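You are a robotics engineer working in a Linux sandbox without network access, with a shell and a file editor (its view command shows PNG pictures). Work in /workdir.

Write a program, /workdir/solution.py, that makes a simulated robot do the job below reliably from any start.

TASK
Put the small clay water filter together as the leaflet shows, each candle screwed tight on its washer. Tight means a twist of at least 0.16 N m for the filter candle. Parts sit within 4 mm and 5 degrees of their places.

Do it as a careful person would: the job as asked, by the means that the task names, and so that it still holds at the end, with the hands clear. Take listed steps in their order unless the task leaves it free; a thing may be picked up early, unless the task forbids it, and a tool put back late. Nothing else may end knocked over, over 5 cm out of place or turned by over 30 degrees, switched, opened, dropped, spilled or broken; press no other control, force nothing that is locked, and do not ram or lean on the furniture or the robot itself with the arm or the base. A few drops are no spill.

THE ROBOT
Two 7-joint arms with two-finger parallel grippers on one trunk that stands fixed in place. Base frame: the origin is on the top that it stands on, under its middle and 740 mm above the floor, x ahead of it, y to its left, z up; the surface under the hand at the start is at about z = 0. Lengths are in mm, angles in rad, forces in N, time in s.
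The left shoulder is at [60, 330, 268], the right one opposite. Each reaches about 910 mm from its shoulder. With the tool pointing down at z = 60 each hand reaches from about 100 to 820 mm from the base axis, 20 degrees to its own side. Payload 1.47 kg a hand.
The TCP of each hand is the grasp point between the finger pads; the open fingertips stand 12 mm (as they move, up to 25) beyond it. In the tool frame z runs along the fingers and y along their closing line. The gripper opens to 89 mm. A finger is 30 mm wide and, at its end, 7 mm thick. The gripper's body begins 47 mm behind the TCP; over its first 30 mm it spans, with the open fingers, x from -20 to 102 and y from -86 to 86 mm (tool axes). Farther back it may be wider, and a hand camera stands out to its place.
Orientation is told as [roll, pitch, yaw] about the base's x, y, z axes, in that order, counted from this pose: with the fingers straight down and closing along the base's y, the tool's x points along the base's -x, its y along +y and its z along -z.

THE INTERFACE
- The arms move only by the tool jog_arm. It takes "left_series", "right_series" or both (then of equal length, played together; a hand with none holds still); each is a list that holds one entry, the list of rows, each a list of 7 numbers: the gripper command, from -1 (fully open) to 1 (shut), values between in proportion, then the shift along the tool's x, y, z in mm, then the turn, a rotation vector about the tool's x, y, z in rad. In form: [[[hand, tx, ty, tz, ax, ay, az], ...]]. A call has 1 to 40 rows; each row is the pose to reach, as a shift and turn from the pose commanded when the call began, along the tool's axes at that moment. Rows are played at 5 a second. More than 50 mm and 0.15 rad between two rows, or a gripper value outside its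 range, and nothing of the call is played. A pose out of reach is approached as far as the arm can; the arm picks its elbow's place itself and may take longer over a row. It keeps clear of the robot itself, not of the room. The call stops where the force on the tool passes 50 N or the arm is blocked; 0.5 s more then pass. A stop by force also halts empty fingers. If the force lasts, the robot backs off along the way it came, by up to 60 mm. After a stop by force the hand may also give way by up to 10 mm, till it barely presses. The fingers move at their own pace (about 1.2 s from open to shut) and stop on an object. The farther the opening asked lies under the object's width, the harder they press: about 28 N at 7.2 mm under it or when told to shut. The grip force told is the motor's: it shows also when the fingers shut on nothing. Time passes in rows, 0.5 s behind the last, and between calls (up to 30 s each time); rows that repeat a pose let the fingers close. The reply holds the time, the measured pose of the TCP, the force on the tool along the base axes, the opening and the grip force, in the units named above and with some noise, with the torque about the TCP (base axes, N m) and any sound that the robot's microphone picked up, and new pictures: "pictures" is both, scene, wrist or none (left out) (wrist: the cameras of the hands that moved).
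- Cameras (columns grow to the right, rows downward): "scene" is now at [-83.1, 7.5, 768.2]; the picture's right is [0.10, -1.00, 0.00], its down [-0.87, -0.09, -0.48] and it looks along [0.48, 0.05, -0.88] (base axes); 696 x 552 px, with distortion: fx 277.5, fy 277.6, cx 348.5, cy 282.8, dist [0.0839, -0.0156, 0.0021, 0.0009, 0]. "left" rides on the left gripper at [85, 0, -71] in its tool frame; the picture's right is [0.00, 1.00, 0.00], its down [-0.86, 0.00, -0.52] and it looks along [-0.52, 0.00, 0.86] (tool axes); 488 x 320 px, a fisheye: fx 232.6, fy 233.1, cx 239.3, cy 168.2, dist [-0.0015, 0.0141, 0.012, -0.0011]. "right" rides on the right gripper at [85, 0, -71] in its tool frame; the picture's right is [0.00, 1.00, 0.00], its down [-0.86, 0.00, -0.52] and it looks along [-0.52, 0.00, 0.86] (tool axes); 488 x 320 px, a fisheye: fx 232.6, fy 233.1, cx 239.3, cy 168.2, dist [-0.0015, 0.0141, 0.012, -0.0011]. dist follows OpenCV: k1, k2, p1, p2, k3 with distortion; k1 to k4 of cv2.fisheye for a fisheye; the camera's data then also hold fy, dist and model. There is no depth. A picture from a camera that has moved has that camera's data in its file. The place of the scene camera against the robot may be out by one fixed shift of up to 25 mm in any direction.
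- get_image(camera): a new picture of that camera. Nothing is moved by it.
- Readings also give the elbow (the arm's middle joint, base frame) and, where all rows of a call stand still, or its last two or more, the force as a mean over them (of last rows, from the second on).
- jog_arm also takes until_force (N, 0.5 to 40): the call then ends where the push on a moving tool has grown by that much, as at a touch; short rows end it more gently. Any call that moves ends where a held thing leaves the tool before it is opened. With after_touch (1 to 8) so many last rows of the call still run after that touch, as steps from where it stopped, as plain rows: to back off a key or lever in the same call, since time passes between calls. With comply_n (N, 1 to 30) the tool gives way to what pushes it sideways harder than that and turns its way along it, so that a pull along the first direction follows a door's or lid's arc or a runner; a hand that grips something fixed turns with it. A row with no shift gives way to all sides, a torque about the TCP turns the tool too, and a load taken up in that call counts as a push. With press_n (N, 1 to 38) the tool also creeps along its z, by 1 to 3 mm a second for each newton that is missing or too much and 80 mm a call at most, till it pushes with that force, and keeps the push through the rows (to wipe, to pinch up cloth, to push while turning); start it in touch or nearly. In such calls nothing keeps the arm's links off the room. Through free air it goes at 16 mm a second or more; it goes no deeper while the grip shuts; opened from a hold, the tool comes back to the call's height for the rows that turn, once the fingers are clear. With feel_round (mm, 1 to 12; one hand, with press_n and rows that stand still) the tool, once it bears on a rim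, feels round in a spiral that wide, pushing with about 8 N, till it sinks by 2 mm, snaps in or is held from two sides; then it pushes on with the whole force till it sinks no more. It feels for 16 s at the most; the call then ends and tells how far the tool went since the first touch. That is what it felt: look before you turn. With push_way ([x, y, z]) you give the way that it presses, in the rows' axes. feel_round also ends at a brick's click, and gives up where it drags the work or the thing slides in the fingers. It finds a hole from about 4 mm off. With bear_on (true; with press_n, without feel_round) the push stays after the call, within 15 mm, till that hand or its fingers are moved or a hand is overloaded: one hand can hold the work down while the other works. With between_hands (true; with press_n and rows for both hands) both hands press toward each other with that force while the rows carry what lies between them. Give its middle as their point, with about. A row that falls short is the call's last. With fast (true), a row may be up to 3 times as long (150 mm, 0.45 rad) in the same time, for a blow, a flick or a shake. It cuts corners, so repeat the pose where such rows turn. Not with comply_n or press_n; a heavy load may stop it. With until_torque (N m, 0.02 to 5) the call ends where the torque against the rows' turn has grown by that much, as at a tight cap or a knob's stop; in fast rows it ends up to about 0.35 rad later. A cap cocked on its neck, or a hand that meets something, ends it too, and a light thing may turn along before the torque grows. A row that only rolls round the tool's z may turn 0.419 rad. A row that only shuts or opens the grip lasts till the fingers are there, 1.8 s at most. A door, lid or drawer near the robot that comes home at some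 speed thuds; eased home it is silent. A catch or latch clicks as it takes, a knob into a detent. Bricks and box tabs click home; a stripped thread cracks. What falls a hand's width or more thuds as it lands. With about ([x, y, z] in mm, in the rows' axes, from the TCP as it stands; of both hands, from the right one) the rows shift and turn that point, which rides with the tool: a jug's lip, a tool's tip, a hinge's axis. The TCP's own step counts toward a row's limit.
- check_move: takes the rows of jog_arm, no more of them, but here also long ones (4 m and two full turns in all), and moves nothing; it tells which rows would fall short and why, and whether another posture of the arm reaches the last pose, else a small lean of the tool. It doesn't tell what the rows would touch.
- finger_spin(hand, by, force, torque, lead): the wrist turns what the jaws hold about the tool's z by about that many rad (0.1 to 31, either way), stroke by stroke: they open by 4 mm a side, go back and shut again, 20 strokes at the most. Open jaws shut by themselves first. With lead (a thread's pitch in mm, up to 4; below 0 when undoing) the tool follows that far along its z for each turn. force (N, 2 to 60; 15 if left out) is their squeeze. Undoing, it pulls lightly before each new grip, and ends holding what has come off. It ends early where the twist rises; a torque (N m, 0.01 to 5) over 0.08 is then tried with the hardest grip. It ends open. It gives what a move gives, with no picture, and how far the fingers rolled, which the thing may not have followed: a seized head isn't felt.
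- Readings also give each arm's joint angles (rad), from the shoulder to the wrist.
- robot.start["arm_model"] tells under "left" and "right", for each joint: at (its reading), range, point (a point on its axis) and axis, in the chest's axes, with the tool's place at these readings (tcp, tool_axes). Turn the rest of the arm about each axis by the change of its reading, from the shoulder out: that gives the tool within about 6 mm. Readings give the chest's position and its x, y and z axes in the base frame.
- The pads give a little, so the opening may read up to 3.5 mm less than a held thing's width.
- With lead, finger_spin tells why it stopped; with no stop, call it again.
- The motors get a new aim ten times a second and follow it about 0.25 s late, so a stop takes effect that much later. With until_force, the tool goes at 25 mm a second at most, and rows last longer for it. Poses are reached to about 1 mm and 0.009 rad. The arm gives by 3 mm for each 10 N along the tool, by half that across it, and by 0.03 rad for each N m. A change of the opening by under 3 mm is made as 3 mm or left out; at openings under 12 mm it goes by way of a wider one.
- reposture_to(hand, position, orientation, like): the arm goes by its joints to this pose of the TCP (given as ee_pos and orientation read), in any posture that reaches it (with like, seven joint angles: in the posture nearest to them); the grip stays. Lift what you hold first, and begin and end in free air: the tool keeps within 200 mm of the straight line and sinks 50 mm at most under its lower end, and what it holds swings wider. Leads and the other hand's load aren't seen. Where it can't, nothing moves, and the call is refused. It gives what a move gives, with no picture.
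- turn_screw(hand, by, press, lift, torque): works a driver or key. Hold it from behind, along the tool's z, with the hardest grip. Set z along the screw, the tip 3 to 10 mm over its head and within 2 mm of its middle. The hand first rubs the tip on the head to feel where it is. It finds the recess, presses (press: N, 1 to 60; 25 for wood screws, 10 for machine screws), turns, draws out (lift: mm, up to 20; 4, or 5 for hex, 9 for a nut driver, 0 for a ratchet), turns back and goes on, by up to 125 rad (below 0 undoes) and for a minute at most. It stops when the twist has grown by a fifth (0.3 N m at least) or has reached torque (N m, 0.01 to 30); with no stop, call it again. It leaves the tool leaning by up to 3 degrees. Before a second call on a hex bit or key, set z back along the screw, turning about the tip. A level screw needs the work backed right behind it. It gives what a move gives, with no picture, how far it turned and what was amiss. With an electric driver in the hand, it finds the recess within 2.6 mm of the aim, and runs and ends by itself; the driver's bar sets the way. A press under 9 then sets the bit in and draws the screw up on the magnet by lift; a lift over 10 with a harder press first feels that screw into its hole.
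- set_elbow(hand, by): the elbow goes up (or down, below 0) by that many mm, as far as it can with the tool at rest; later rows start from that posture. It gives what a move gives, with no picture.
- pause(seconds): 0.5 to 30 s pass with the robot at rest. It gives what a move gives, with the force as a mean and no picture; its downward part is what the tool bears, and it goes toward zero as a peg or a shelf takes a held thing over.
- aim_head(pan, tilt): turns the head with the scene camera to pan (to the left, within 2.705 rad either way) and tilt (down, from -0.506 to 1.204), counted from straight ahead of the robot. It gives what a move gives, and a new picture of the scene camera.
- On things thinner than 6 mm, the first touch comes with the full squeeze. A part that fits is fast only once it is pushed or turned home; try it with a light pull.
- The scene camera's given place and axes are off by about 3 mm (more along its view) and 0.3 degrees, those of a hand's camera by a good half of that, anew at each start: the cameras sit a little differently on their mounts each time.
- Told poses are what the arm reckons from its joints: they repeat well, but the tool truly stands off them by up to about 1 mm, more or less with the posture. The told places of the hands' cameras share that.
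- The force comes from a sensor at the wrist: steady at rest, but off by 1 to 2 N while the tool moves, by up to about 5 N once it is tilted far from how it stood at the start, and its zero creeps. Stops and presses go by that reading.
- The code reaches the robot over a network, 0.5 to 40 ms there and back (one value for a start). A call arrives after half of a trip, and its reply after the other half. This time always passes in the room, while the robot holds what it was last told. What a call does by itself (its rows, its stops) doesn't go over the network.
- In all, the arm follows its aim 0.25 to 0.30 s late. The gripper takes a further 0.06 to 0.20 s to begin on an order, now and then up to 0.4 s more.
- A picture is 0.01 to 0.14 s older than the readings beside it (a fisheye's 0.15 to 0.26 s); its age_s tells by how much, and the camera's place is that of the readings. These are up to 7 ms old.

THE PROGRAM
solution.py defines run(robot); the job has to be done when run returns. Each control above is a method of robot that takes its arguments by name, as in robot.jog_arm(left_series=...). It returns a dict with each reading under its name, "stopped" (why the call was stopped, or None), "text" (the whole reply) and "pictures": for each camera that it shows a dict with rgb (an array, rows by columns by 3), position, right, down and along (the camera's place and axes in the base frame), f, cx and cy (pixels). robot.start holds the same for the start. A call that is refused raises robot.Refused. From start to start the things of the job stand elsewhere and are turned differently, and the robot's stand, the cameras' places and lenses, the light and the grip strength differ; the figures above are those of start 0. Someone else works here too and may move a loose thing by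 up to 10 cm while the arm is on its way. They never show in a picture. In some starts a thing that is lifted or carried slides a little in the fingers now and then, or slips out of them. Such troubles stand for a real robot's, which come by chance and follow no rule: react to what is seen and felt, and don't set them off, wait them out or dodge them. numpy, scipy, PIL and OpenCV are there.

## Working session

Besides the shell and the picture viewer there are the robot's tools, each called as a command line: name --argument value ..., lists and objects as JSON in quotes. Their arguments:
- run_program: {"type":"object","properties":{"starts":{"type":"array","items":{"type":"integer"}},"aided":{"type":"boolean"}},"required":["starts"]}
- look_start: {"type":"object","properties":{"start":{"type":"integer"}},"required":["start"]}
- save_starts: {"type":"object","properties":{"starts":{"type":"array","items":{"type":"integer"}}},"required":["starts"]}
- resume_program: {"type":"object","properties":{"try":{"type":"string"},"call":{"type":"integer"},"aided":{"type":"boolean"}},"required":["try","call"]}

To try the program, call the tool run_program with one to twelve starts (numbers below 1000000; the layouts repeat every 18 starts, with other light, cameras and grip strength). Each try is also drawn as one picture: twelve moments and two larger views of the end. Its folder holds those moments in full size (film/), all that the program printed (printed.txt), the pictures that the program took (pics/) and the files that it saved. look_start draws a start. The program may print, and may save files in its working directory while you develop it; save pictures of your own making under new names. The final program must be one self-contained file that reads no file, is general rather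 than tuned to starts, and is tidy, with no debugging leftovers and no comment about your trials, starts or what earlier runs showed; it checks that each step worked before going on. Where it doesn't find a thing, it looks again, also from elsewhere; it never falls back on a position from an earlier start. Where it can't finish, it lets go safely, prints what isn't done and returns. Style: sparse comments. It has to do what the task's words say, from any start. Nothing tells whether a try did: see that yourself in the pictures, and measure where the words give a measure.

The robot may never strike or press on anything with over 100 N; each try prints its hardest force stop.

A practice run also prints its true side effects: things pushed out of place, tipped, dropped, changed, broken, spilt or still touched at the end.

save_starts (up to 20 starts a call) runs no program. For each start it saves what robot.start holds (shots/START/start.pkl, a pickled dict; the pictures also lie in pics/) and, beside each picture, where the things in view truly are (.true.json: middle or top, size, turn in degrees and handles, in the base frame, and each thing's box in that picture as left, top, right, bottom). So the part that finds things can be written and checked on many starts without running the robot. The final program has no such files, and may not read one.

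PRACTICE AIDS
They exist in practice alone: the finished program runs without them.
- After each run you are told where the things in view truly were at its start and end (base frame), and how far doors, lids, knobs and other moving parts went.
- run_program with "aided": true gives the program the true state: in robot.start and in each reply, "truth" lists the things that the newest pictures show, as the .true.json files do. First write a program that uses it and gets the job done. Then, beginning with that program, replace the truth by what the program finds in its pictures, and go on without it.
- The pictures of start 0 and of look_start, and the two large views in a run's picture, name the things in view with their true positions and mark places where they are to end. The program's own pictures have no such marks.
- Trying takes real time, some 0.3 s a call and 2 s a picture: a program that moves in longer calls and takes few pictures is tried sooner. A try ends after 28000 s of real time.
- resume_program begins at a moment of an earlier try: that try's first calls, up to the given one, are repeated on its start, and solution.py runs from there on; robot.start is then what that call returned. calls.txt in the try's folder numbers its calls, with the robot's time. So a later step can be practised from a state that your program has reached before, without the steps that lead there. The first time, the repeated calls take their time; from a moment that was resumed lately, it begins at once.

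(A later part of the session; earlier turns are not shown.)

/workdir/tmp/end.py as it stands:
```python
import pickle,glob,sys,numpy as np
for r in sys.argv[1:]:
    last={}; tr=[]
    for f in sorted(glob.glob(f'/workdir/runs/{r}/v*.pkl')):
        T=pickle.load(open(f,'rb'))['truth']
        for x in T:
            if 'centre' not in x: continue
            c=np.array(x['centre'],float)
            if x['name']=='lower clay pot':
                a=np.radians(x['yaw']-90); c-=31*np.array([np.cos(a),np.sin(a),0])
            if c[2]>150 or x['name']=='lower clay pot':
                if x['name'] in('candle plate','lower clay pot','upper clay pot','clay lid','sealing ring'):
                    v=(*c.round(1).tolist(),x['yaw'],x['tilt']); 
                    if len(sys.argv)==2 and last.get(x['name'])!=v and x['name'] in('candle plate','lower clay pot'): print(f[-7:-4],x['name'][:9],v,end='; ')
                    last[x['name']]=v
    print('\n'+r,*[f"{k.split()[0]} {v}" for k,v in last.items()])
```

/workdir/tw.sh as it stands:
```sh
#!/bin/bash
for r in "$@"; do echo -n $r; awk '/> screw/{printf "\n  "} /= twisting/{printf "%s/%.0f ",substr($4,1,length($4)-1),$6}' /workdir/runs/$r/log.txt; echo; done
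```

```bash
cd /workdir; ls; cat build.sh; wc -l src/*.py; ./tw.sh 044 2>&1 | tail -60
```

```text
__pycache__
build.sh
dev
lg.sh
pics
runs
shots
solution.py
src
src_bak_039
src_bak_041
start0
tmp
tw.sh
#!/bin/bash
# usage: build.sh final | build.sh [LAST [RUN STEP]]
cd /workdir
cat src/a_geometry.py src/b_vision.py src/c_motion.py src/d_cell.py src/e_steps.py > solution.py
if [ "$1" != final ]; then
  if [ -n "$2" ]; then R="('$2',$3)"; else R=None; fi
  printf "\nLAST=${1:-99}; RESUME=$R\n" >> solution.py; cat dev/harness.py >> solution.py
fi
python -m py_compile solution.py && python -m pyflakes solution.py 2>/dev/null | head
   362 src/a_geometry.py
   419 src/b_vision.py
   325 src/c_motion.py
   485 src/d_cell.py
   494 src/e_steps.py
  2085 total
044awk: fatal: cannot open file `/workdir/runs/044/log.txt' for reading: No such file or directory
```

```bash
cd /workdir; ls runs | tail -15; python tmp/end.py $(ls runs | grep '^044') 2>&1 | tail -130
```

```text
043_start208
043_start209
043_start210
044_start216
044_start217
044_start218
044_start219
044_start220
044_start221
044_start222
044_start223
044_start224
044_start226
044_start229
044_start230

044_start216 lower (372.5, 81.3, 85.0, 44.0, 0) candle (372.0, 81.0, 164.0, -74.0, 0) sealing (371.0, 81.0, 164.0, 15.0, 0) upper (372.0, 81.0, 225.0, 45.0, 0) clay (372.0, 81.0, 299.0, -45.0, 0)

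044_start217 lower (371.1, 81.9, 85.0, 45.0, 0) candle (372.0, 83.0, 164.0, -74.0, 0) sealing (373.0, 82.0, 164.0, 134.0, 0) upper (372.0, 83.0, 225.0, 45.0, 0) clay (372.0, 81.0, 299.0, -45.0, 0)

044_start218 lower (455.0, 170.5, 85.0, 89.0, 0) candle (455.0, 170.0, 164.0, 90.0, 0) sealing (455.0, 168.0, 164.0, 60.0, 0) upper (455.0, 170.0, 225.0, -155.0, 0) clay (456.0, 170.0, 299.0, 105.0, 0)

044_start219 lower (371.5, 81.3, 85.0, 44.0, 0) candle (372.0, 82.0, 164.0, -75.0, 0) sealing (372.0, 81.0, 164.0, 135.0, 0) upper (371.0, 81.0, 225.0, -45.0, 0) clay (371.0, 81.0, 299.0, 105.0, 0)

044_start220 lower (371.1, 80.9, 85.0, 45.0, 0) candle (371.0, 82.0, 164.0, -74.0, 0) sealing (372.0, 81.0, 164.0, 135.0, 0) upper (369.0, 82.0, 225.0, -31.0, 0) clay (370.0, 81.0, 299.0, -42.0, 0)

044_start221 lower (371.5, 82.3, 85.0, 44.0, 0) candle (372.0, 81.0, 164.0, -74.0, 0) sealing (373.0, 80.0, 164.0, 135.0, 0) upper (371.0, 80.0, 225.0, 62.0, 0) clay (372.0, 81.0, 299.0, -47.0, 0)

044_start222 lower (371.5, 82.3, 85.0, 44.0, 0) candle (371.0, 82.0, 164.0, -76.0, 0) sealing (372.0, 81.0, 164.0, 135.0, 0) upper (371.0, 80.0, 225.0, -12.0, 0) clay (372.0, 80.0, 299.0, 75.0, 0)

044_start223 lower (371.1, 81.9, 85.0, 45.0, 0) candle (371.0, 81.0, 164.0, -75.0, 0) sealing (371.0, 83.0, 164.0, 165.0, 0) upper (371.0, 82.0, 225.0, -167.0, 0) clay (371.0, 81.0, 299.0, -45.0, 0)

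044_start224 lower (455.0, 169.0, 85.0, 90.0, 0) candle (454.0, 169.0, 164.0, 91.0, 0) sealing (454.0, 168.0, 164.0, 150.0, 0) upper (455.0, 169.0, 225.0, -61.0, 0) clay (455.0, 168.0, 299.0, 90.0, 0)

044_start226 lower (455.0, 169.5, 85.0, 89.0, 0) candle (455.0, 168.0, 164.0, 91.0, 0) sealing (454.0, 167.0, 164.0, 60.0, 0) upper (455.0, 169.0, 225.0, 60.0, 0) clay (455.0, 169.0, 299.0, 105.0, 0)

044_start229 lower (454.0, 169.5, 85.0, 89.0, 0) candle (454.0, 168.0, 164.0, 91.0, 0) sealing (453.0, 167.0, 164.0, 60.0, 0) upper (454.0, 169.0, 225.0, 30.0, 0) clay (454.0, 168.0, 299.0, 105.0, 0)

044_start230 lower (455.0, 170.5, 85.0, 89.0, 0) candle (454.0, 170.0, 164.0, 91.0, 0) sealing (454.0, 169.0, 164.0, 150.0, 0) upper (454.0, 170.0, 225.0, 25.0, 0) clay (456.0, 170.0, 299.0, 105.0, 0)
```

```bash
cd /workdir; ./tw.sh $(ls runs | grep '^044') 2>&1 | tail -60
```

```text
044_start216
  0.01/1 0.01/1 0.08/5 0.15/6 0.21/8 0.24/7 0.31/9 
  0.00/2 -0.06/1 0.09/5 0.14/6 0.14/8 0.15/6 0.20/8 0.26/8 
  0.01/1 -0.06/1 0.07/5 0.11/6 0.12/6 0.15/7 0.20/7 0.33/7 
044_start217
  -0.01/0 -0.02/1 0.09/5 0.14/7 0.20/7 0.23/6 
  0.00/-2 -0.02/1 0.09/4 0.13/6 0.15/6 0.22/7 0.25/8 
  0.02/2 -0.07/1 0.10/5 0.13/6 0.16/6 0.20/8 0.28/7 
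044_start218
  0.01/0 -0.03/1 0.09/5 0.13/6 0.17/8 0.25/7 0.33/8 
  0.01/-0 -0.00/1 0.09/5 0.13/6 0.16/6 0.20/8 0.27/7 
  0.00/-2 -0.08/1 0.13/5 0.14/7 0.15/7 0.23/7 0.24/7 0.35/8 
044_start219
  0.00/-1 -0.03/1 0.11/5 0.15/7 0.20/7 0.29/7 
  -0.02/1 -0.04/1 0.10/5 0.14/6 0.21/7 0.28/8 
  0.00/1 -0.07/1 0.08/5 0.10/6 0.12/6 0.17/7 0.24/7 0.28/7 
044_start220
  -0.01/0 -0.04/2 0.02/5 0.14/7 0.20/7 0.28/7 
  0.00/2 -0.05/1 0.04/5 0.09/6 0.13/6 0.16/7 0.23/7 0.26/8 
  -0.02/1 -0.05/2 0.03/5 0.11/7 0.12/7 0.15/6 0.21/8 0.23/8 
044_start221
  0.01/1 -0.01/1 0.10/5 0.16/6 0.20/6 0.26/8 
  -0.02/1 -0.02/2 0.09/6 0.15/7 0.21/7 0.26/7 
  -0.01/1 -0.07/2 0.09/5 0.09/7 0.12/6 0.14/8 0.20/7 0.25/7 
044_start222
  0.00/-0 -0.04/1 0.10/4 0.12/5 0.16/7 0.16/7 0.19/7 0.24/8 0.30/8 
  0.00/-1 -0.02/1 0.09/4 0.13/6 0.15/6 0.20/8 0.23/8 0.32/8 
  -0.01/1 -0.05/2 0.04/5 0.09/6 0.10/6 0.13/7 0.14/8 0.13/7 0.22/7 0.21/6 0.21/8 
044_start223
  -0.01/0 -0.00/1 0.08/5 0.13/6 0.16/7 0.21/8 0.28/8 
  0.01/-1 -0.02/1 0.07/4 0.11/5 0.14/7 0.14/7 0.25/7 0.31/8 
  -0.06/-1 -0.08/2 0.08/5 0.10/7 0.13/7 0.20/7 
044_start224
  -0.01/1 -0.00/1 0.08/5 0.15/6 0.23/8 0.29/8 
  0.00/-0 -0.03/1 0.09/5 0.10/6 0.18/6 0.25/8 
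  0.01/0 -0.04/1 0.11/5 0.17/6 0.18/6 0.20/7 0.29/7 
044_start226
  0.00/1 -0.03/1 0.06/5 0.10/7 0.16/6 0.23/8 0.29/8 
  0.00/-1 -0.06/2 0.12/5 0.14/6 0.18/6 0.22/7 0.26/7 
  -0.00/-2 -0.01/1 0.10/4 0.13/6 0.19/8 0.21/8 0.28/8 
044_start229
  0.01/2 -0.04/2 0.07/5 0.09/7 0.13/6 0.18/6 0.22/7 0.26/7 
  -0.00/1 -0.06/1 0.10/5 0.11/6 0.11/6 0.18/7 0.21/6 0.23/8 0.25/6 
  -0.00/0 -0.07/2 0.11/5 0.13/7 0.14/7 0.15/7 0.14/7 0.26/8 
044_start230
  0.00/2 -0.01/1 0.12/5 0.17/6 0.21/7 0.31/8 
  0.01/-1 -0.03/1 0.10/5 0.13/6 0.14/6 0.21/8 0.24/8 0.32/7 
  -0.03/-2 -0.05/1 0.11/5 0.14/6 0.11/6 0.17/7 0.22/7 
```

```bash
cd /workdir; cat src/a_geometry.py src/b_vision.py
```

```text
"""Assembles the clay water filter: plate, washers, candles, sealing ring, upper pot, lid."""
import collections
import contextlib
import functools
import heapq
import itertools

import cv2
import numpy as np
from numpy.linalg import norm
from scipy.spatial.transform import Rotation

UP = np.array([0.0, 0.0, 1.0])
FINGERS_DOWN = np.diag([-1.0, 1.0, -1.0])
HANDS = ("left", "right")
FULL_OPEN = 88.9
BOARD_TOP = 12.0
STUD_CIRCLE, STUD_TOP, PLATE_FLOOR, STUD_ENTRY = 42.3, 29.0, 12.0, 6.5
STUD_LENGTH = STUD_TOP - PLATE_FLOOR
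TAP_HEIGHT, LID_SPIGOT, PLATE_LEAD = 74.0, 8.0, 0.6


class Failed(Exception):
    """A step did not work."""


class Blocked(Failed):
    """There is no room for the hand."""


class Askew(Failed):
    """A thing lies badly in the hand."""


class Lost(Failed):
    """A thing isn't near where it was."""

    def __init__(self, thing):
        super().__init__(f"the {thing.kind} isn't where it was")
        self.thing = thing


# ---------------------------------------------------------------- geometry

def unit(v):
    v = np.asarray(v, float)
    return v / (norm(v, axis=-1, keepdims=True) + 1e-12)


def turn(rotvec):
    return Rotation.from_rotvec(rotvec).as_matrix()


def rotvec(R):
    return Rotation.from_matrix(R).as_rotvec()


def wrap(angle, period=2 * np.pi):
    return (angle + period / 2) % period - period / 2


def heading(angle):
    angle = np.asarray(angle, float)
    return np.stack([np.cos(angle), np.sin(angle), np.zeros_like(angle)], -1)


def bearing(v):
    return np.arctan2(v[..., 1], v[..., 0])


def flat(v):
    return np.asarray(v, float) * [1, 1, 0]


def degrees_between(a, b):
    return np.degrees(np.arccos(np.clip(np.sum(unit(a) * unit(b), -1), -1, 1)))


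def swing(a, b):
    """The least rotation that takes direction a to direction b."""
    normal = np.cross(a, b)
    if norm(normal) < 1e-9:
        normal = np.cross(a, [0.6, 0.8, 0.1])
    return turn(unit(normal) * np.radians(degrees_between(a, b)))


def down(yaw):
    return turn(UP * yaw) @ FINGERS_DOWN


def fan(count):
    return np.arange(count) * 2 * np.pi / count


def between(a, b, step=20.0, angle=0.1):
    """Evenly spaced poses after pose a, up to and including pose b."""
    spin = rotvec(a[1].T @ b[1])
    n = max(1, int(np.ceil(max(norm(b[0] - a[0]) / step, norm(spin) / angle) - 1e-6)))
    return [(a[0] + (b[0] - a[0]) * k / n, a[1] @ turn(spin * k / n)) for k in range(1, n + 1)]


def box_gap(*outside):
    """Signed distance to a box, from the signed distances to its slabs."""
    outside = np.stack(np.broadcast_arrays(*outside))
    return norm(np.maximum(outside, 0), axis=0) + np.minimum(outside.max(0), 0)


# ---------------------------------------------------------------- things

STUDS = heading(fan(3)) * STUD_CIRCLE + UP * STUD_TOP

# Bodies of revolution: (colour, [(height, inner radius, outer radius), ...]) for each section.
SHAPES = {
    "lower pot": [("clay", [(0, 60, 70), (18, 66, 77), (50, 76, 87.5), (112, 75, 87.5), (130, 69, 81.5), (144, 67.5, 80)])],
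    "upper pot": [("clay", [(0, 72.5, 77.5), (13, 72.5, 78.5), (42, 77, 85), (88, 78, 86), (117, 73.7, 81.2)])],
    "lid": [("clay", [(0, 0, 70), (9, 0, 70)]), ("clay", [(9, 0, 84), (12.3, 0, 84), (24, 0, 20)]),
            ("clay", [(24, 0, 14), (46, 0, 15.5)])],
    "plate": [("white", [(0, 0, 64), (12, 0, 64)]), ("white", [(8, 0, 80), (12, 0, 80)]),
              ("white", [(8, 80.2, 83.8), (30, 80.2, 83.8)])],
    "ring": [("black", [(0, 68.3, 79.3), (4.5, 68.3, 79.3)])],
    "washer": [("red", [(0, 7.3, 17.8), (4, 7.3, 17.8)])],
    "candle": [("blue", [(0, 0, 22.5), (15, 0, 22.5)]), ("white", [(15, 0, 22), (84, 0, 22), (90.5, 0, 16)])],
}


class Thing:
    """A part; p is the middle of its underside and R's third column its axis."""

    def __init__(self, kind, p, R=np.eye(3)):
        self.kind, self.p, self.R = kind, np.array(p, float), np.array(R, float)
        self.sections = [(colour, np.array(rows, float)) for colour, rows in SHAPES[kind]]
        self.height = max(rows[-1, 0] for _, rows in self.sections)
        self.radius = max(rows[:, 2].max() for _, rows in self.sections)

    @property
    def axis(self):
        return self.R[:, 2]

    @property
    def tilt(self):
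        return degrees_between(self.axis, UP)

    @property
    def middle(self):
        return self.at(self.height / 2)

    def at(self, height):
        return self.p + self.axis * height

    def copy(self):
        return Thing(self.kind, self.p, self.R)

    def part(self, colour):
        part = self.copy()
        part.sections = [section for section in self.sections if section[0] == colour]
        return part

    def seen_from(self, pose):
        return Thing(self.kind, pose[1].T @ (self.p - pose[0]), pose[1].T @ self.R)

    def carried_to(self, pose):
        return Thing(self.kind, pose[0] + pose[1] @ self.p, pose[1] @ self.R)

    @property
    def studs(self):
        return self.p + STUDS @ self.R.T

    def gap(self, points):
        local = (points - self.p) @ self.R
        r, h = np.hypot(local[..., 0], local[..., 1]), local[..., 2]
        gaps = []
        for _, rows in self.sections:
            levels, inner, outer = rows.T
            side = r - np.interp(h, levels, outer)
            if inner.any():
                side = np.maximum(side, np.interp(h, levels, inner) - r)
            gaps.append(box_gap(side, np.maximum(levels[0] - h, h - levels[-1])))
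        return np.min(gaps, 0)

    def skin(self):
        """Points on the outside."""
        around = heading(fan(16 if self.radius > 30 else 8))
        rings = [around * r + UP * h for _, rows in self.sections for h, _, r in rows]
        return np.vstack(rings + [around * self.radius + UP * self.height / 2]) @ self.R.T + self.p

    def faces(self):
        """Points in the midst of the outward faces, and their normals."""
        around, points, normals = heading(fan(24)), [], []
        for _, rows in self.sections:
            corners = np.vstack([rows[0, [1, 0]], rows[:, [2, 0]], rows[-1, [1, 0]]])
            for (r, h), (dr, dh) in zip(corners, np.diff(corners, axis=0)):
                points.append(around * (r + dr / 2) + UP * (h + dh / 2))
                normals.append(unit(around * dh - UP * dr))
        return np.vstack(points) @ self.R.T + self.p, np.vstack(normals) @ self.R.T


class Balls:
    """An obstacle made of spheres."""

    def __init__(self, centres, radii):
        self.centres = np.array(centres, float)
        self.radii = np.broadcast_to(radii, len(self.centres))

    def gap(self, points):
        square = (points ** 2).sum(-1)[..., None] - 2 * points @ self.centres.T + (self.centres ** 2).sum(-1)
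        return (np.sqrt(np.maximum(square, 0)) - self.radii).min(-1)


class Board:
    """The blue board on the table."""
    HALF = np.array([440.0, 165.0])

    def __init__(self, centre, yaw):
        self.centre, self.axes = flat(centre), heading([yaw, yaw + np.pi / 2])

    def point(self, along, across):
        return self.centre + along * self.axes[0] + across * self.axes[1] + UP * BOARD_TOP

    def inset(self, points):
        return (self.HALF - np.abs((points - self.centre) @ self.axes.T)).min(-1)

    def level(self, point):
        return BOARD_TOP if self.inset(point) > 0 else 0.0

    def gap(self, points):
        z = points[..., 2]
        return np.minimum(z, box_gap(-self.inset(points), z - BOARD_TOP))


class Leaflet:
    """The leaflet on its easel; p is under the middle of its top edge and it faces along yaw."""
    HALF_WIDTH, HEIGHT, FRONT, BACK = 210.0, 265.0, 153.0, 45.0

    def __init__(self, p, yaw):
        self.p, self.yaw, self.axes = flat(p), yaw, heading([yaw, yaw + np.pi / 2])

    def gap(self, points):
        ahead, side = np.moveaxis((points - self.p) @ self.axes.T, -1, 0)
        above = points[..., 2] - self.HEIGHT
        face = (ahead * self.HEIGHT + above * self.FRONT) / np.hypot(self.HEIGHT, self.FRONT)
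        back = (above * self.BACK - ahead * self.HEIGHT) / np.hypot(self.HEIGHT, self.BACK)
        tent = np.where(above > 0, np.hypot(ahead, above), np.maximum(face, back))
        return box_gap(tent, np.abs(side) - self.HALF_WIDTH)


HEAD_POST = Balls([(-10, 0, z) for z in range(30, 800, 50)], 58)


def clearance(spheres, obstacles):
    """The least gap for each set of spheres; spheres is (centres[..., n, 3], radii[n])."""
    centres, radii = spheres
    return np.min([(o.gap(centres) - radii).min(-1) for o in obstacles], 0)


# ---------------------------------------------------------------- the robot's body

def fingertip(width):
    """How far the fingertips stand beyond the TCP."""
    return float(np.interp(width, [0, 20, 35, 44, 60, 75, FULL_OPEN], [24.5, 25, 24.3, 23.4, 20.8, 17, 12]))


def hand_spheres(width):
    tip, half = fingertip(width), width / 2
    link = np.array([half + 26 - 35, tip - 60.7 + 91])
    knuckle = link * 0.75 + np.array([link[1], -link[0]]) * 0.39
    rows = [(88, 0, -81, 21), (68, 0, -106, 12), (48, 0, -120, 12), (0, 44, -169, 13)]
    for side in (-1, 1):
        rows += [(0, side * 14, -135, 37), (0, side * 22, -100, 32), (0, side * 10, -67, 21), (0, side * 30, -67, 21)]
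        rows += [(x, side * 38, -58, 12) for x in (-10, 10)] + [(-43, side * 7, z, 15) for z in (-97, -115)]
        for back, thick in ((3.5, 7), (12, 7), (22, 10), (32, 12)):
            rows += [(x, side * (half + thick / 2), tip - back, thick / 2) for x in (thick / 2 - 15, 0, 15 - thick / 2)]
        for x in (-5, 5):
            rows += [(x, side * (half + 26), tip - 60.7, 10), (x, side * (half + 11), tip - 46, 9),
                     (x, side * (35 + knuckle[0]), knuckle[1] - 91, 10)]
    rows = np.array(rows, float)
    return rows[:, :3], rows[:, 3]


def finger_spheres(width):
    centres, radii = hand_spheres(width)
    return centres[radii < 12], radii[radii < 12]


def placed(spheres, p, R):
    """Spheres given in the tool frame, at one pose or at many."""
    return spheres[0] @ np.swapaxes(R, -1, -2) + p[..., None, :], spheres[1]


class Chain:
    """Kinematics of one arm, for many postures at once."""

    def __init__(self, start, hand):
        model, chest = start["arm_model"][hand], np.array(start["chest axes"]).T
        origin = np.array(start["chest position"])
        self.point = np.array(model["point"]) @ chest.T + origin
        self.axis = unit(np.array(model["axis"]) @ chest.T)
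        self.cross = np.array([np.cross(np.eye(3), a) for a in self.axis])
        self.tcp = chest @ np.array(model["tcp"]) + origin
        self.tool = Rotation.from_matrix(chest @ np.array(model["tool_axes"]).T).as_matrix()
        self.zero = np.array(model["at"])
        self.low, self.high = np.array(model["range"]).T
        self.shoulder = self.point[0]
        self.pedestal = Balls([flat(self.shoulder) + UP * z for z in range(30, 300, 50)], 75)

    def forward(self, q):
        """TCP positions, tool axes, joint points and joint axes."""
        q = np.atleast_2d(q)
        R, shift = np.tile(np.eye(3), (len(q), 1, 1)), np.zeros((len(q), 3))
        points, axes = np.empty((2, len(q), 7, 3))
        for i, K in enumerate(self.cross):
            points[:, i], axes[:, i] = R @ self.point[i] + shift, R @ self.axis[i]
            angle = (q[:, i] - self.zero[i])[:, None, None]
            R = R @ (np.eye(3) + np.sin(angle) * K + (1 - np.cos(angle)) * K @ K)
            shift = points[:, i] - R @ self.point[i]
        return R @ self.tcp + shift, R @ self.tool, points, axes

    def solve(self, p, R, q, fixed_swivel=False, steps=40):
        """Joint angles that reach the poses from q by least motion, and which of them do."""
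        q = np.array(np.atleast_2d(q), float)
        for _ in range(steps):
            tcp, tool, points, axes = self.forward(q)
            error = np.hstack([(p - tcp) / 300, rotvec(R @ tool.transpose(0, 2, 1))])
            reached = np.abs(error).max(1) < 1e-3
            if reached.all():
                break
            J = np.concatenate([np.cross(axes, tcp[:, None] - points) / 300, axes], 2)
            if fixed_swivel:
                J[:, 2] = 0
            normal = J.transpose(0, 2, 1) @ J + 2e-4 * np.eye(6)
            step = (J @ np.linalg.solve(normal, error[..., None]))[..., 0]
            q += step * np.minimum(1, 0.4 / (np.abs(step).max(1, keepdims=True) + 1e-9))
        return q, reached

    def allowed(self, q, margin=0.1):
        return ((q > self.low + margin) & (q < self.high - margin)).all(-1) & (q[..., 3] > 0.6) & (q[..., 3] < 3.0)

    def postures(self, p, R, swivels=(0.0,)):
        """Postures for the poses, with the third joint at each of the swivels: (index of the pose, joint angles)."""
        p, R = np.atleast_2d(p), np.reshape(R, (-1, 3, 3))
        wrists = [(0, 1.3), (1.5, 1.3), (-1.5, 1.3), (3.0, -1.0)] if (R[:, 2, 2] > -0.8).any() else [(0, 1.3)]
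        seeds = [(-0.6 * swivel, 0.3, swivel, 1.6, *wrist, 0) for swivel in swivels for wrist in wrists]
        index, q = np.tile(np.arange(len(p)), len(seeds)), np.repeat(seeds, len(p), 0)
        q[:, 0] += self.axis[0, 2] * bearing(p - 200 * R[:, :, 2] - self.shoulder)[index]
        tool, _, axes = self.forward(q)[1:]
        q[:, 6] = np.sum(rotvec(R[index] @ tool.transpose(0, 2, 1)) * axes[:, 6], 1)
        q, reached = self.solve(p[index], R[index], q, fixed_swivel=True)
        q[:, [4, 6]] = wrap(q[:, [4, 6]])
        good = reached & self.allowed(q)
        return index[good], q[good]

    def link_spheres(self, q):
        _, tool, points, axes = self.forward(q)
        shoulder, upper, elbow, wrist, flange = (points[:, i] for i in (1, 2, 3, 4, 6))
        forearm = axes[:, 4] * np.sign(np.sum(axes[:, 4] * (wrist - elbow), 1))[:, None]
        housing = shoulder + axes[:, 1] * 78 * self.axis[0, 2]
        rows = [(housing + (upper - shoulder) * k, 46) for k in (0, 0.1, 0.2, 0.3, 0.45)]
        rows += [(shoulder + (upper - shoulder) * k, 44) for k in (0.25, 0.35, 0.45, 0.6, 0.8, 1)]
        rows += [(elbow + axes[:, 3] * d, 56) for d in (-35, 35)]
        rows += [(wrist - forearm * d, 52) for d in (60, 120, 180, 240, 290)]
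        rows += [(wrist + axes[:, 5] * d, 48) for d in (-30, 30)]
        rows += [(flange - tool[:, :, 2] * d, 44) for d in (20, 60, 100)]
        return np.stack([c for c, _ in rows], 1), np.array([r for _, r in rows], float)


# ---------------------------------------------------------------- vision

def ramp(x, low, high):
    return np.clip((x - low) / (high - low), 0, 1)


def sample(image, uv):
    points = np.ascontiguousarray(uv, np.float32).reshape(-1, 2)
    points = np.vstack([points, np.zeros((-len(points) % 1024 or 1024, 2), np.float32)]).reshape(-1, 1024, 2)
    values = cv2.remap(image, points, None, cv2.INTER_LINEAR, borderValue=0)
    return values.ravel()[:uv.size // 2].reshape(uv.shape[:-1])


def camera_pose(picture):
    axes = np.array([picture["right"], picture["down"], picture["along"]], float).T
    return np.array(picture["position"], float), Rotation.from_matrix(axes).as_matrix()
< truncated lines 381-515 >
... outside, 0.0, 0.4) * (1 - 0.4 * (steps / reach) ** 2)
        rows, best = np.arange(len(uv)), np.clip(fit.argmax(1), 1, len(steps) - 2)
        window = np.abs(steps - steps[best, None]) <= 1.01
        weight = np.maximum(drop - 0.5 * drop[rows, best, None], 0) * window + 1e-6 * window
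        offset = (weight * steps).sum(1) / weight.sum(1)
        keep = (along(view.open, 0)[:, len(steps) // 2] > 0.99) & (along(view.open, 0)[rows, best] > 0.99)
        beside = points + ways * 1.5
        keep &= (outside.min(1) < 0.7) & in_sight(eye, beside, [thing] + occluders)
        keep &= in_sight(2 * beside - eye, beside, [thing.part(colour)])
        found.append(np.column_stack([local, uv + normals * offset[:, None], normals, ramp(fit[rows, best], 12, 40)])[keep])
    return np.vstack(found)


def descend(residuals, x, weights, scale):
    """Gauss-Newton; the first residuals have the weights and are outliers well beyond the scale."""
    for _ in range(5):
        r = residuals(x)
        w = np.ones(len(r))
        w[:len(weights)] = weights / (1 + (r[:len(weights)] / scale) ** 2)
        J = np.stack([residuals(x + e) - r for e in np.eye(len(x)) * 1e-3], 1) * 1e3
        J = np.vstack([J * w[:, None], 0.03 * np.eye(len(x))])
        x = x - np.linalg.lstsq(J, np.r_[r * w, np.zeros(len(x))], rcond=None)[0]
    return x


def fit(thing, views, prior, occluders=(), reaches=(9, 5, 3, 2), marks=(), calibrate=False, within=np.inf):
    """Moves the thing onto its edges in the views and returns the share of its outline that then lies on one.

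    prior(thing) gives residuals for what is known of its pose; marks are (view, point of the thing, pixel).
    With calibrate, the mount error of the views' camera is fitted too. Only edges within that radius count."""
    sight_lines = np.vstack([np.linspace(thing.middle, view.camera()[0], 16) for view in views])
    occluders = [o for o in occluders if o is not thing and o.gap(sight_lines).min() < thing.radius + thing.height / 2 + 20]
    arm, scale = views[0].arm, np.array([1, 1, 1, 100, 100, 100])
    for reach in reaches:
        matches = [m[norm(m[:, :2], axis=1) < within] for m in (edges(thing, view, reach, occluders) for view in views)]
        strength = np.concatenate([m[:, 7] for m in matches])
        if strength.sum() < 8:
            return 0.0
        weights = np.concatenate([m[:, 7] * np.sqrt(40 / (20 + len(m))) for m in matches])
        middle, axes = thing.middle, thing.R

        def residuals(x):
            thing.R = axes @ turn(x[3:6] / 100)
            thing.p = middle + x[:3] - thing.axis * thing.height / 2
            mount = x[7:] / scale if calibrate else None
            rows = [np.sum((v.project(m[:, :3] @ thing.R.T + thing.p, mount) - m[:, 3:5]) * m[:, 5:7], 1) + x[6]
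                    for v, m in zip(views, matches)]
            rows += [3 * (v.project(thing.p + thing.R @ point, mount) - uv) for v, point, uv in marks]
            rows += [prior(thing), [x[5] * (0.01 if marks else 1000), x[6] / 0.15]]
            return np.concatenate(rows + ([x[7:] / [2, 2, 2, 0.3, 0.3, 0.3]] if calibrate else []))

        x = descend(residuals, np.r_[np.zeros(7), arm.mount * scale if calibrate else []], weights, 0.3 + 0.35 * reach)
        misses = residuals(x)[:len(weights)]
        if calibrate:
            arm.mount = x[7:] / scale
    slack = [np.full(len(m), max(0.65 * reaches[-1], 220 / norm(v.camera()[0] - thing.middle))) for v, m in zip(views, matches)]
    hits = (np.abs(misses) < np.concatenate(slack)) & (strength > 0.3)
    by_view = np.split(hits, np.cumsum([len(m) for m in matches])[:-1])
    return float(min([hits.sum() / (len(hits) + 6)] + [part.mean() + 0.25 for part in by_view if len(part) > 20]))


def near(expected, across, height, tilt):
    """A prior: the thing has about the expected place, height and slope (mm, mm, degrees)."""
    middle, axis = expected.middle, expected.axis.copy()
    slope = np.radians([tilt, tilt, 500] if abs(axis[2]) > 0.7 else [500, 500, tilt])
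    return lambda thing: np.r_[(thing.middle - middle) / [across, across, height], (thing.axis - axis) / slope]


def visible(view, points, occluders):
    return (sample(view.open, view.project(points)) > 0.99) & in_sight(view.camera()[0], points, occluders)


def stud_spots(plate, view, studs, occluders):
    """A map of small dark spots in the plane of the studs' tops, 4 cells to the mm; None where no stud shows."""
    if not visible(view, plate.studs[studs] + UP, occluders).any():
        return None
    line = np.arange(-240, 241) / 4
    cells = np.stack([*np.meshgrid(line, line), np.full((len(line), len(line)), STUD_TOP)], -1)
    uv = view.project(cells @ plate.R.T + plate.p)
    dark = np.where(sample(view.open, uv) > 0.99, sample(view.contrast["black"], uv), -255).astype(np.float32)
    core = cv2.GaussianBlur(dark, None, 4)
    halo = np.zeros((41, 41), np.uint8)
    cv2.circle(halo, (20, 20), 19, 1)
    return core - cv2.dilate(core, halo)


def fit_plate(plate, views, prior, occluders=(), studs=(0, 1, 2), calibrate=False):
    """Fits the plate, and its turn by the dark bores of the given studs; returns the quality and the studs seen."""
    studs, occluders = list(studs), [o for o in occluders if o is not plate]
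    quality = fit(plate, views, prior, occluders, calibrate=calibrate)
    maps = [(view, stud_spots(plate, view, studs, occluders)) for view in views if studs and quality > 0.4]
    maps = [(view, spots) for view, spots in maps if spots is not None]
    if not maps:
        return quality, []
    turns = np.radians(np.arange(-60, 60))
    cells = 240 + 4 * STUD_CIRCLE * heading(turns[:, None] + fan(3)[studs])[..., :2]
    found = sum(np.maximum(sample(cv2.dilate(spots, np.ones((9, 9))), cells), 0).sum(1) for _, spots in maps).argmax()
    marks, seen = [], set()
    for (view, spots), (stud, cell) in itertools.product(maps, zip(studs, cells[found].round().astype(int))):
        patch = spots[cell[1] - 16:cell[1] + 17, cell[0] - 16:cell[0] + 17]
        if patch.max() > 15:
            moments = cv2.moments(np.maximum(patch - 0.5 * patch.max(), 0))
            spot = (cell - 256 + np.array([moments["m10"], moments["m01"]]) / moments["m00"]) / 4
            marks.append((view, STUDS[stud], view.project(plate.p + plate.R @ [*spot, STUD_TOP])))
            seen.add(stud)
    if marks:
        plate.R = plate.R @ turn(UP * turns[found])
        quality = fit(plate, views, prior, occluders, (3, 2), marks, calibrate)
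    return quality, sorted(seen)


# Circles that should (or, with a negative weight, should not) show a colour: (colour, height, radius, weight).
PATTERNS = {
    "lower pot": [("clay", 142, 74, 0.7), ("clay", 80, 82, 0.3), ("clay", 142, 105, -0.6)],
    "upper pot": [("clay", 115, 77, 0.7), ("clay", 60, 82, 0.3), ("clay", 115, 105, -0.6)],
    "lid": [("clay", 12, 74, 0.5), ("clay", 20, 35, 0.5), ("clay", 12, 98, -0.6)],
    "plate": [("white", 28, 77, 0.5), ("white", 12, 25, 0.5), ("white", 28, 97, -0.6)],
    "ring": [("black", 4, 74, 1.0), ("black", 4, 58, -0.4), ("black", 4, 90, -0.4)],
    "washer": [("red", 3, 12.7, 1.0), ("red", 3, 26, -0.8), ("red", 3, 1, -0.3)],
    "candle": [("blue", 7, 14, 0.4), ("white", 30, 14, 0.2), ("white", 55, 14, 0.2), ("white", 78, 14, 0.2),
               ("white", 55, 36, -0.2)],
}


def grid(centre, radius, step):
    line = np.arange(-radius, radius + 1, step)
    cells = np.stack([*np.meshgrid(line, line), np.zeros((len(line), len(line)))], -1).reshape(-1, 3)
    return cells[norm(cells, axis=1) <= radius] + flat(centre)


def peaks(points, scores, apart, count):
    scores, best = np.array(scores), []
    while len(best) < count and len(scores) and scores.max() > 0.35:
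        best.append(scores.argmax())
        scores[norm(points - points[best[-1]], axis=1) < apart] = 0
    return best


def guesses(kind, views, area, levels):
    """Likely poses of such a thing resting at one of the levels, best first; area(step) gives the places to try."""
    model, pattern = Thing(kind, np.zeros(3)), PATTERNS[kind]
    around = heading(fan(16 if model.radius > 30 else 8))
    cells = area({"ring": 3, "washer": 3, "candle": 5}.get(kind, 7))
    stances = [(0.0, [np.eye(3)], pattern[0][0], np.array([pattern[0][2], 0, pattern[0][1]]))]
    if kind == "candle":
        stances = [(0.0, [np.eye(3)], "white", UP * 78), (model.height, [FINGERS_DOWN], "blue", UP * 7),
                   (model.radius, [swing(UP, way) for way in heading(fan(24))], "blue", UP * 7)]
    things, scores = [], []
    for level, (rise, turns, telltale, anchor) in itertools.product(levels, stances):
        spots = cells + UP * (level + rise + (turns[0] @ anchor)[2])
        spots = spots[evidence(views, telltale, spots)[0] > 0.45]
        for R in turns if len(spots) else []:
            p = spots - R @ anchor
            score = sum(weight * evidence(views, colour, p[:, None] + (around * r + UP * h) @ R.T)[0].mean(1)
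                        for colour, h, r, weight in pattern)
            for i in peaks(p, score, 0.8 * model.radius, 12):
                things.append(Thing(kind, p[i], R))
                scores.append(score[i])
    return [(scores[i], things[i]) for i in peaks(np.array([t.middle for t in things]), scores, 0.5 * model.radius, 80)]


def overlap(thing, other, depth=9.0):
    if isinstance(other, Thing):
        alike = other.kind == thing.kind or min(thing.radius, other.radius) > 30
        if alike and norm(thing.middle - other.middle) < min(60, 1.2 * thing.radius) or thing.gap(other.skin()).min() < -depth:
            return True
    return other.gap(np.vstack([thing.skin(), thing.middle])).min() < -depth


def likeness(thing, views, occluders):
    """The share of the thing's surface in sight that has its colour, for the colour that fares worst."""
    shares = []
    for colour in {colour for colour, _ in thing.sections}:
        right = count = 0
        for view in views:
            eye, (points, normals) = view.camera()[0], thing.part(colour).faces()
            seen = (np.sum(unit(eye - points) * normals, 1) > 0.3) & visible(view, points + normals, occluders + [thing])
            lit = seen * np.clip(0.3 + 1.5 * normals[:, 2], 0.2, 1)
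            right, count = right + lit @ ramp(sample(view.shaded[colour], view.project(points)), 0, 0.8), count + lit.sum()
        shares.append((right + 1.5) / (count + 2))
    return min(shares)


def detect(kind, count, views, area, levels, known, vacant=()):
    """Up to so many such things that fit the views and aren't among the known; at vacant places they must fit well."""
    found, doubtful, tries = [], [], 0
    for score, thing in guesses(kind, views, area, levels):
        if len(found) == count or tries == 4 * count + 3:
            break
        others = [o for o in known + found if o.gap(thing.middle) < 260]
        if any(overlap(thing, o, 15) for o in others):
            continue
        close = sorted(views, key=lambda v: norm(v.camera()[0] - thing.middle))
        close = [v for v in close if visible(v, thing.skin(), others).mean() > 0.35][:3]
        if not close:
            continue
        tries += 1
        quality = fit(thing, close, near(thing, 30, 3, 4 if kind == "candle" else 2), others, (12, 7, 4, 3))
        quality *= ramp(likeness(thing, close, others), 0.2, 0.6) * ramp(score, -0.2, 0.65)
        if quality > 0.45 and not any(overlap(thing, o) for o in others):
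            found += [thing] * bool(quality > 0.72)
            doubtful += [(quality, thing)] * all(norm(thing.middle - spot) > 30 for spot in vacant)
    for _, thing in sorted(doubtful, key=lambda pair: -pair[0]):
        if len(found) < count and not any(overlap(thing, o) for o in found):
            found.append(thing)
    return found


def find_tap(pot, views, bearings=fan(180)):
    """The way that the lower pot's tap points, from its blue handle; None if it doesn't show."""
    ways = heading(bearings)
    spots = pot.p + np.array([ways * r + UP * TAP_HEIGHT for r in (120, 130, 140, 148)])
    shown = evidence(views, "blue", spots)[0].mean(0)
    best = (shown + np.roll(shown, 1) + np.roll(shown, -1)).argmax()
    close = degrees_between(ways, ways[best]) < 9
    return unit(shown[close] @ ways[close]) if shown[best] > 0.6 else None


def find_board(views):
    line = np.arange(-900, 1100, 4.0)
    cells = np.stack([*np.meshgrid(line, line), np.full((len(line), len(line)), BOARD_TOP)], -1)
    blue = (evidence(views, "board", cells)[0] > 0.55).astype(np.uint8)
    blue = cv2.morphologyEx(blue, cv2.MORPH_OPEN, np.ones((3, 3), np.uint8))
    count, labels, stats, _ = cv2.connectedComponentsWithStats(cv2.dilate(blue, np.ones((9, 9), np.uint8)))
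    if count < 2:
        return None
    points = cells[(labels == 1 + stats[1:, cv2.CC_STAT_AREA].argmax()) & (blue > 0)][:, :2]
    centre, size, angle = cv2.minAreaRect(points.astype(np.float32))
    if max(size) < 500:
        return None
    return Board([*centre, 0], np.radians(angle + (0 if size[0] > size[1] else 90)))


def find_leaflet(views, board):
    """The leaflet beside the board, from its bright face and the step in brightness round it."""
    slope = np.array([Leaflet.FRONT, 0, -Leaflet.HEIGHT])

    def on_face(poses, spots):
        across, lower = np.transpose(spots)
        yaw = poses[:, 2:]
        return (flat(poses)[:, None] + heading(yaw + np.pi / 2) * across[:, None] * Leaflet.HALF_WIDTH
                + heading(yaw) * lower[:, None] * slope[0] + UP * (Leaflet.HEIGHT + lower[:, None] * slope[2]))

    def border(inset):
        k, side = np.linspace(0.1, 0.9, 6), 1 - inset / Leaflet.HALF_WIDTH
        ends = inset / norm(slope), 1 - inset / norm(slope)
        return [(2 * x - 1, end) for x in k for end in ends] + [(s * side, x) for x in k for s in (-1, 1)]

    def step(poses, width):
        total = 0
        for view in views:
            inner, outer = (view.project(on_face(poses, border(d))) for d in (width, -width))
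            seen = sample(view.open, inner) * sample(view.open, outer)
            white = view.member["white"]
            total = total + (seen * (sample(white, inner) - sample(white, outer))).sum(1)
        return total

    poses = np.array([[*board.point(u, side * v)[:2], bearing(-side * board.axes[1]) + yaw] for side in (-1, 1)
                      for u in range(-600, 601, 20) for v in range(260, 520, 15) for yaw in (-0.3, -0.15, 0, 0.15, 0.3)])
    face, count = evidence(views, "white", on_face(poses, list(itertools.product((-0.85, 0, 0.85), (0.4, 0.95)))))
    poses = poses[(face.mean(1) > 0.5) & (count.mean(1) > 1)]
    if not len(poses):
        return None
    for width in (16, 10, 6, 4):
        best = poses[step(poses, width).argmax()]
        poses = best + np.array(list(itertools.product(range(-3, 4), repeat=3))) * [1, 1, 1 / 200] * width / 3
    return Leaflet(best, best[2]) if step(best[None], 6)[0] > 8 else None
```

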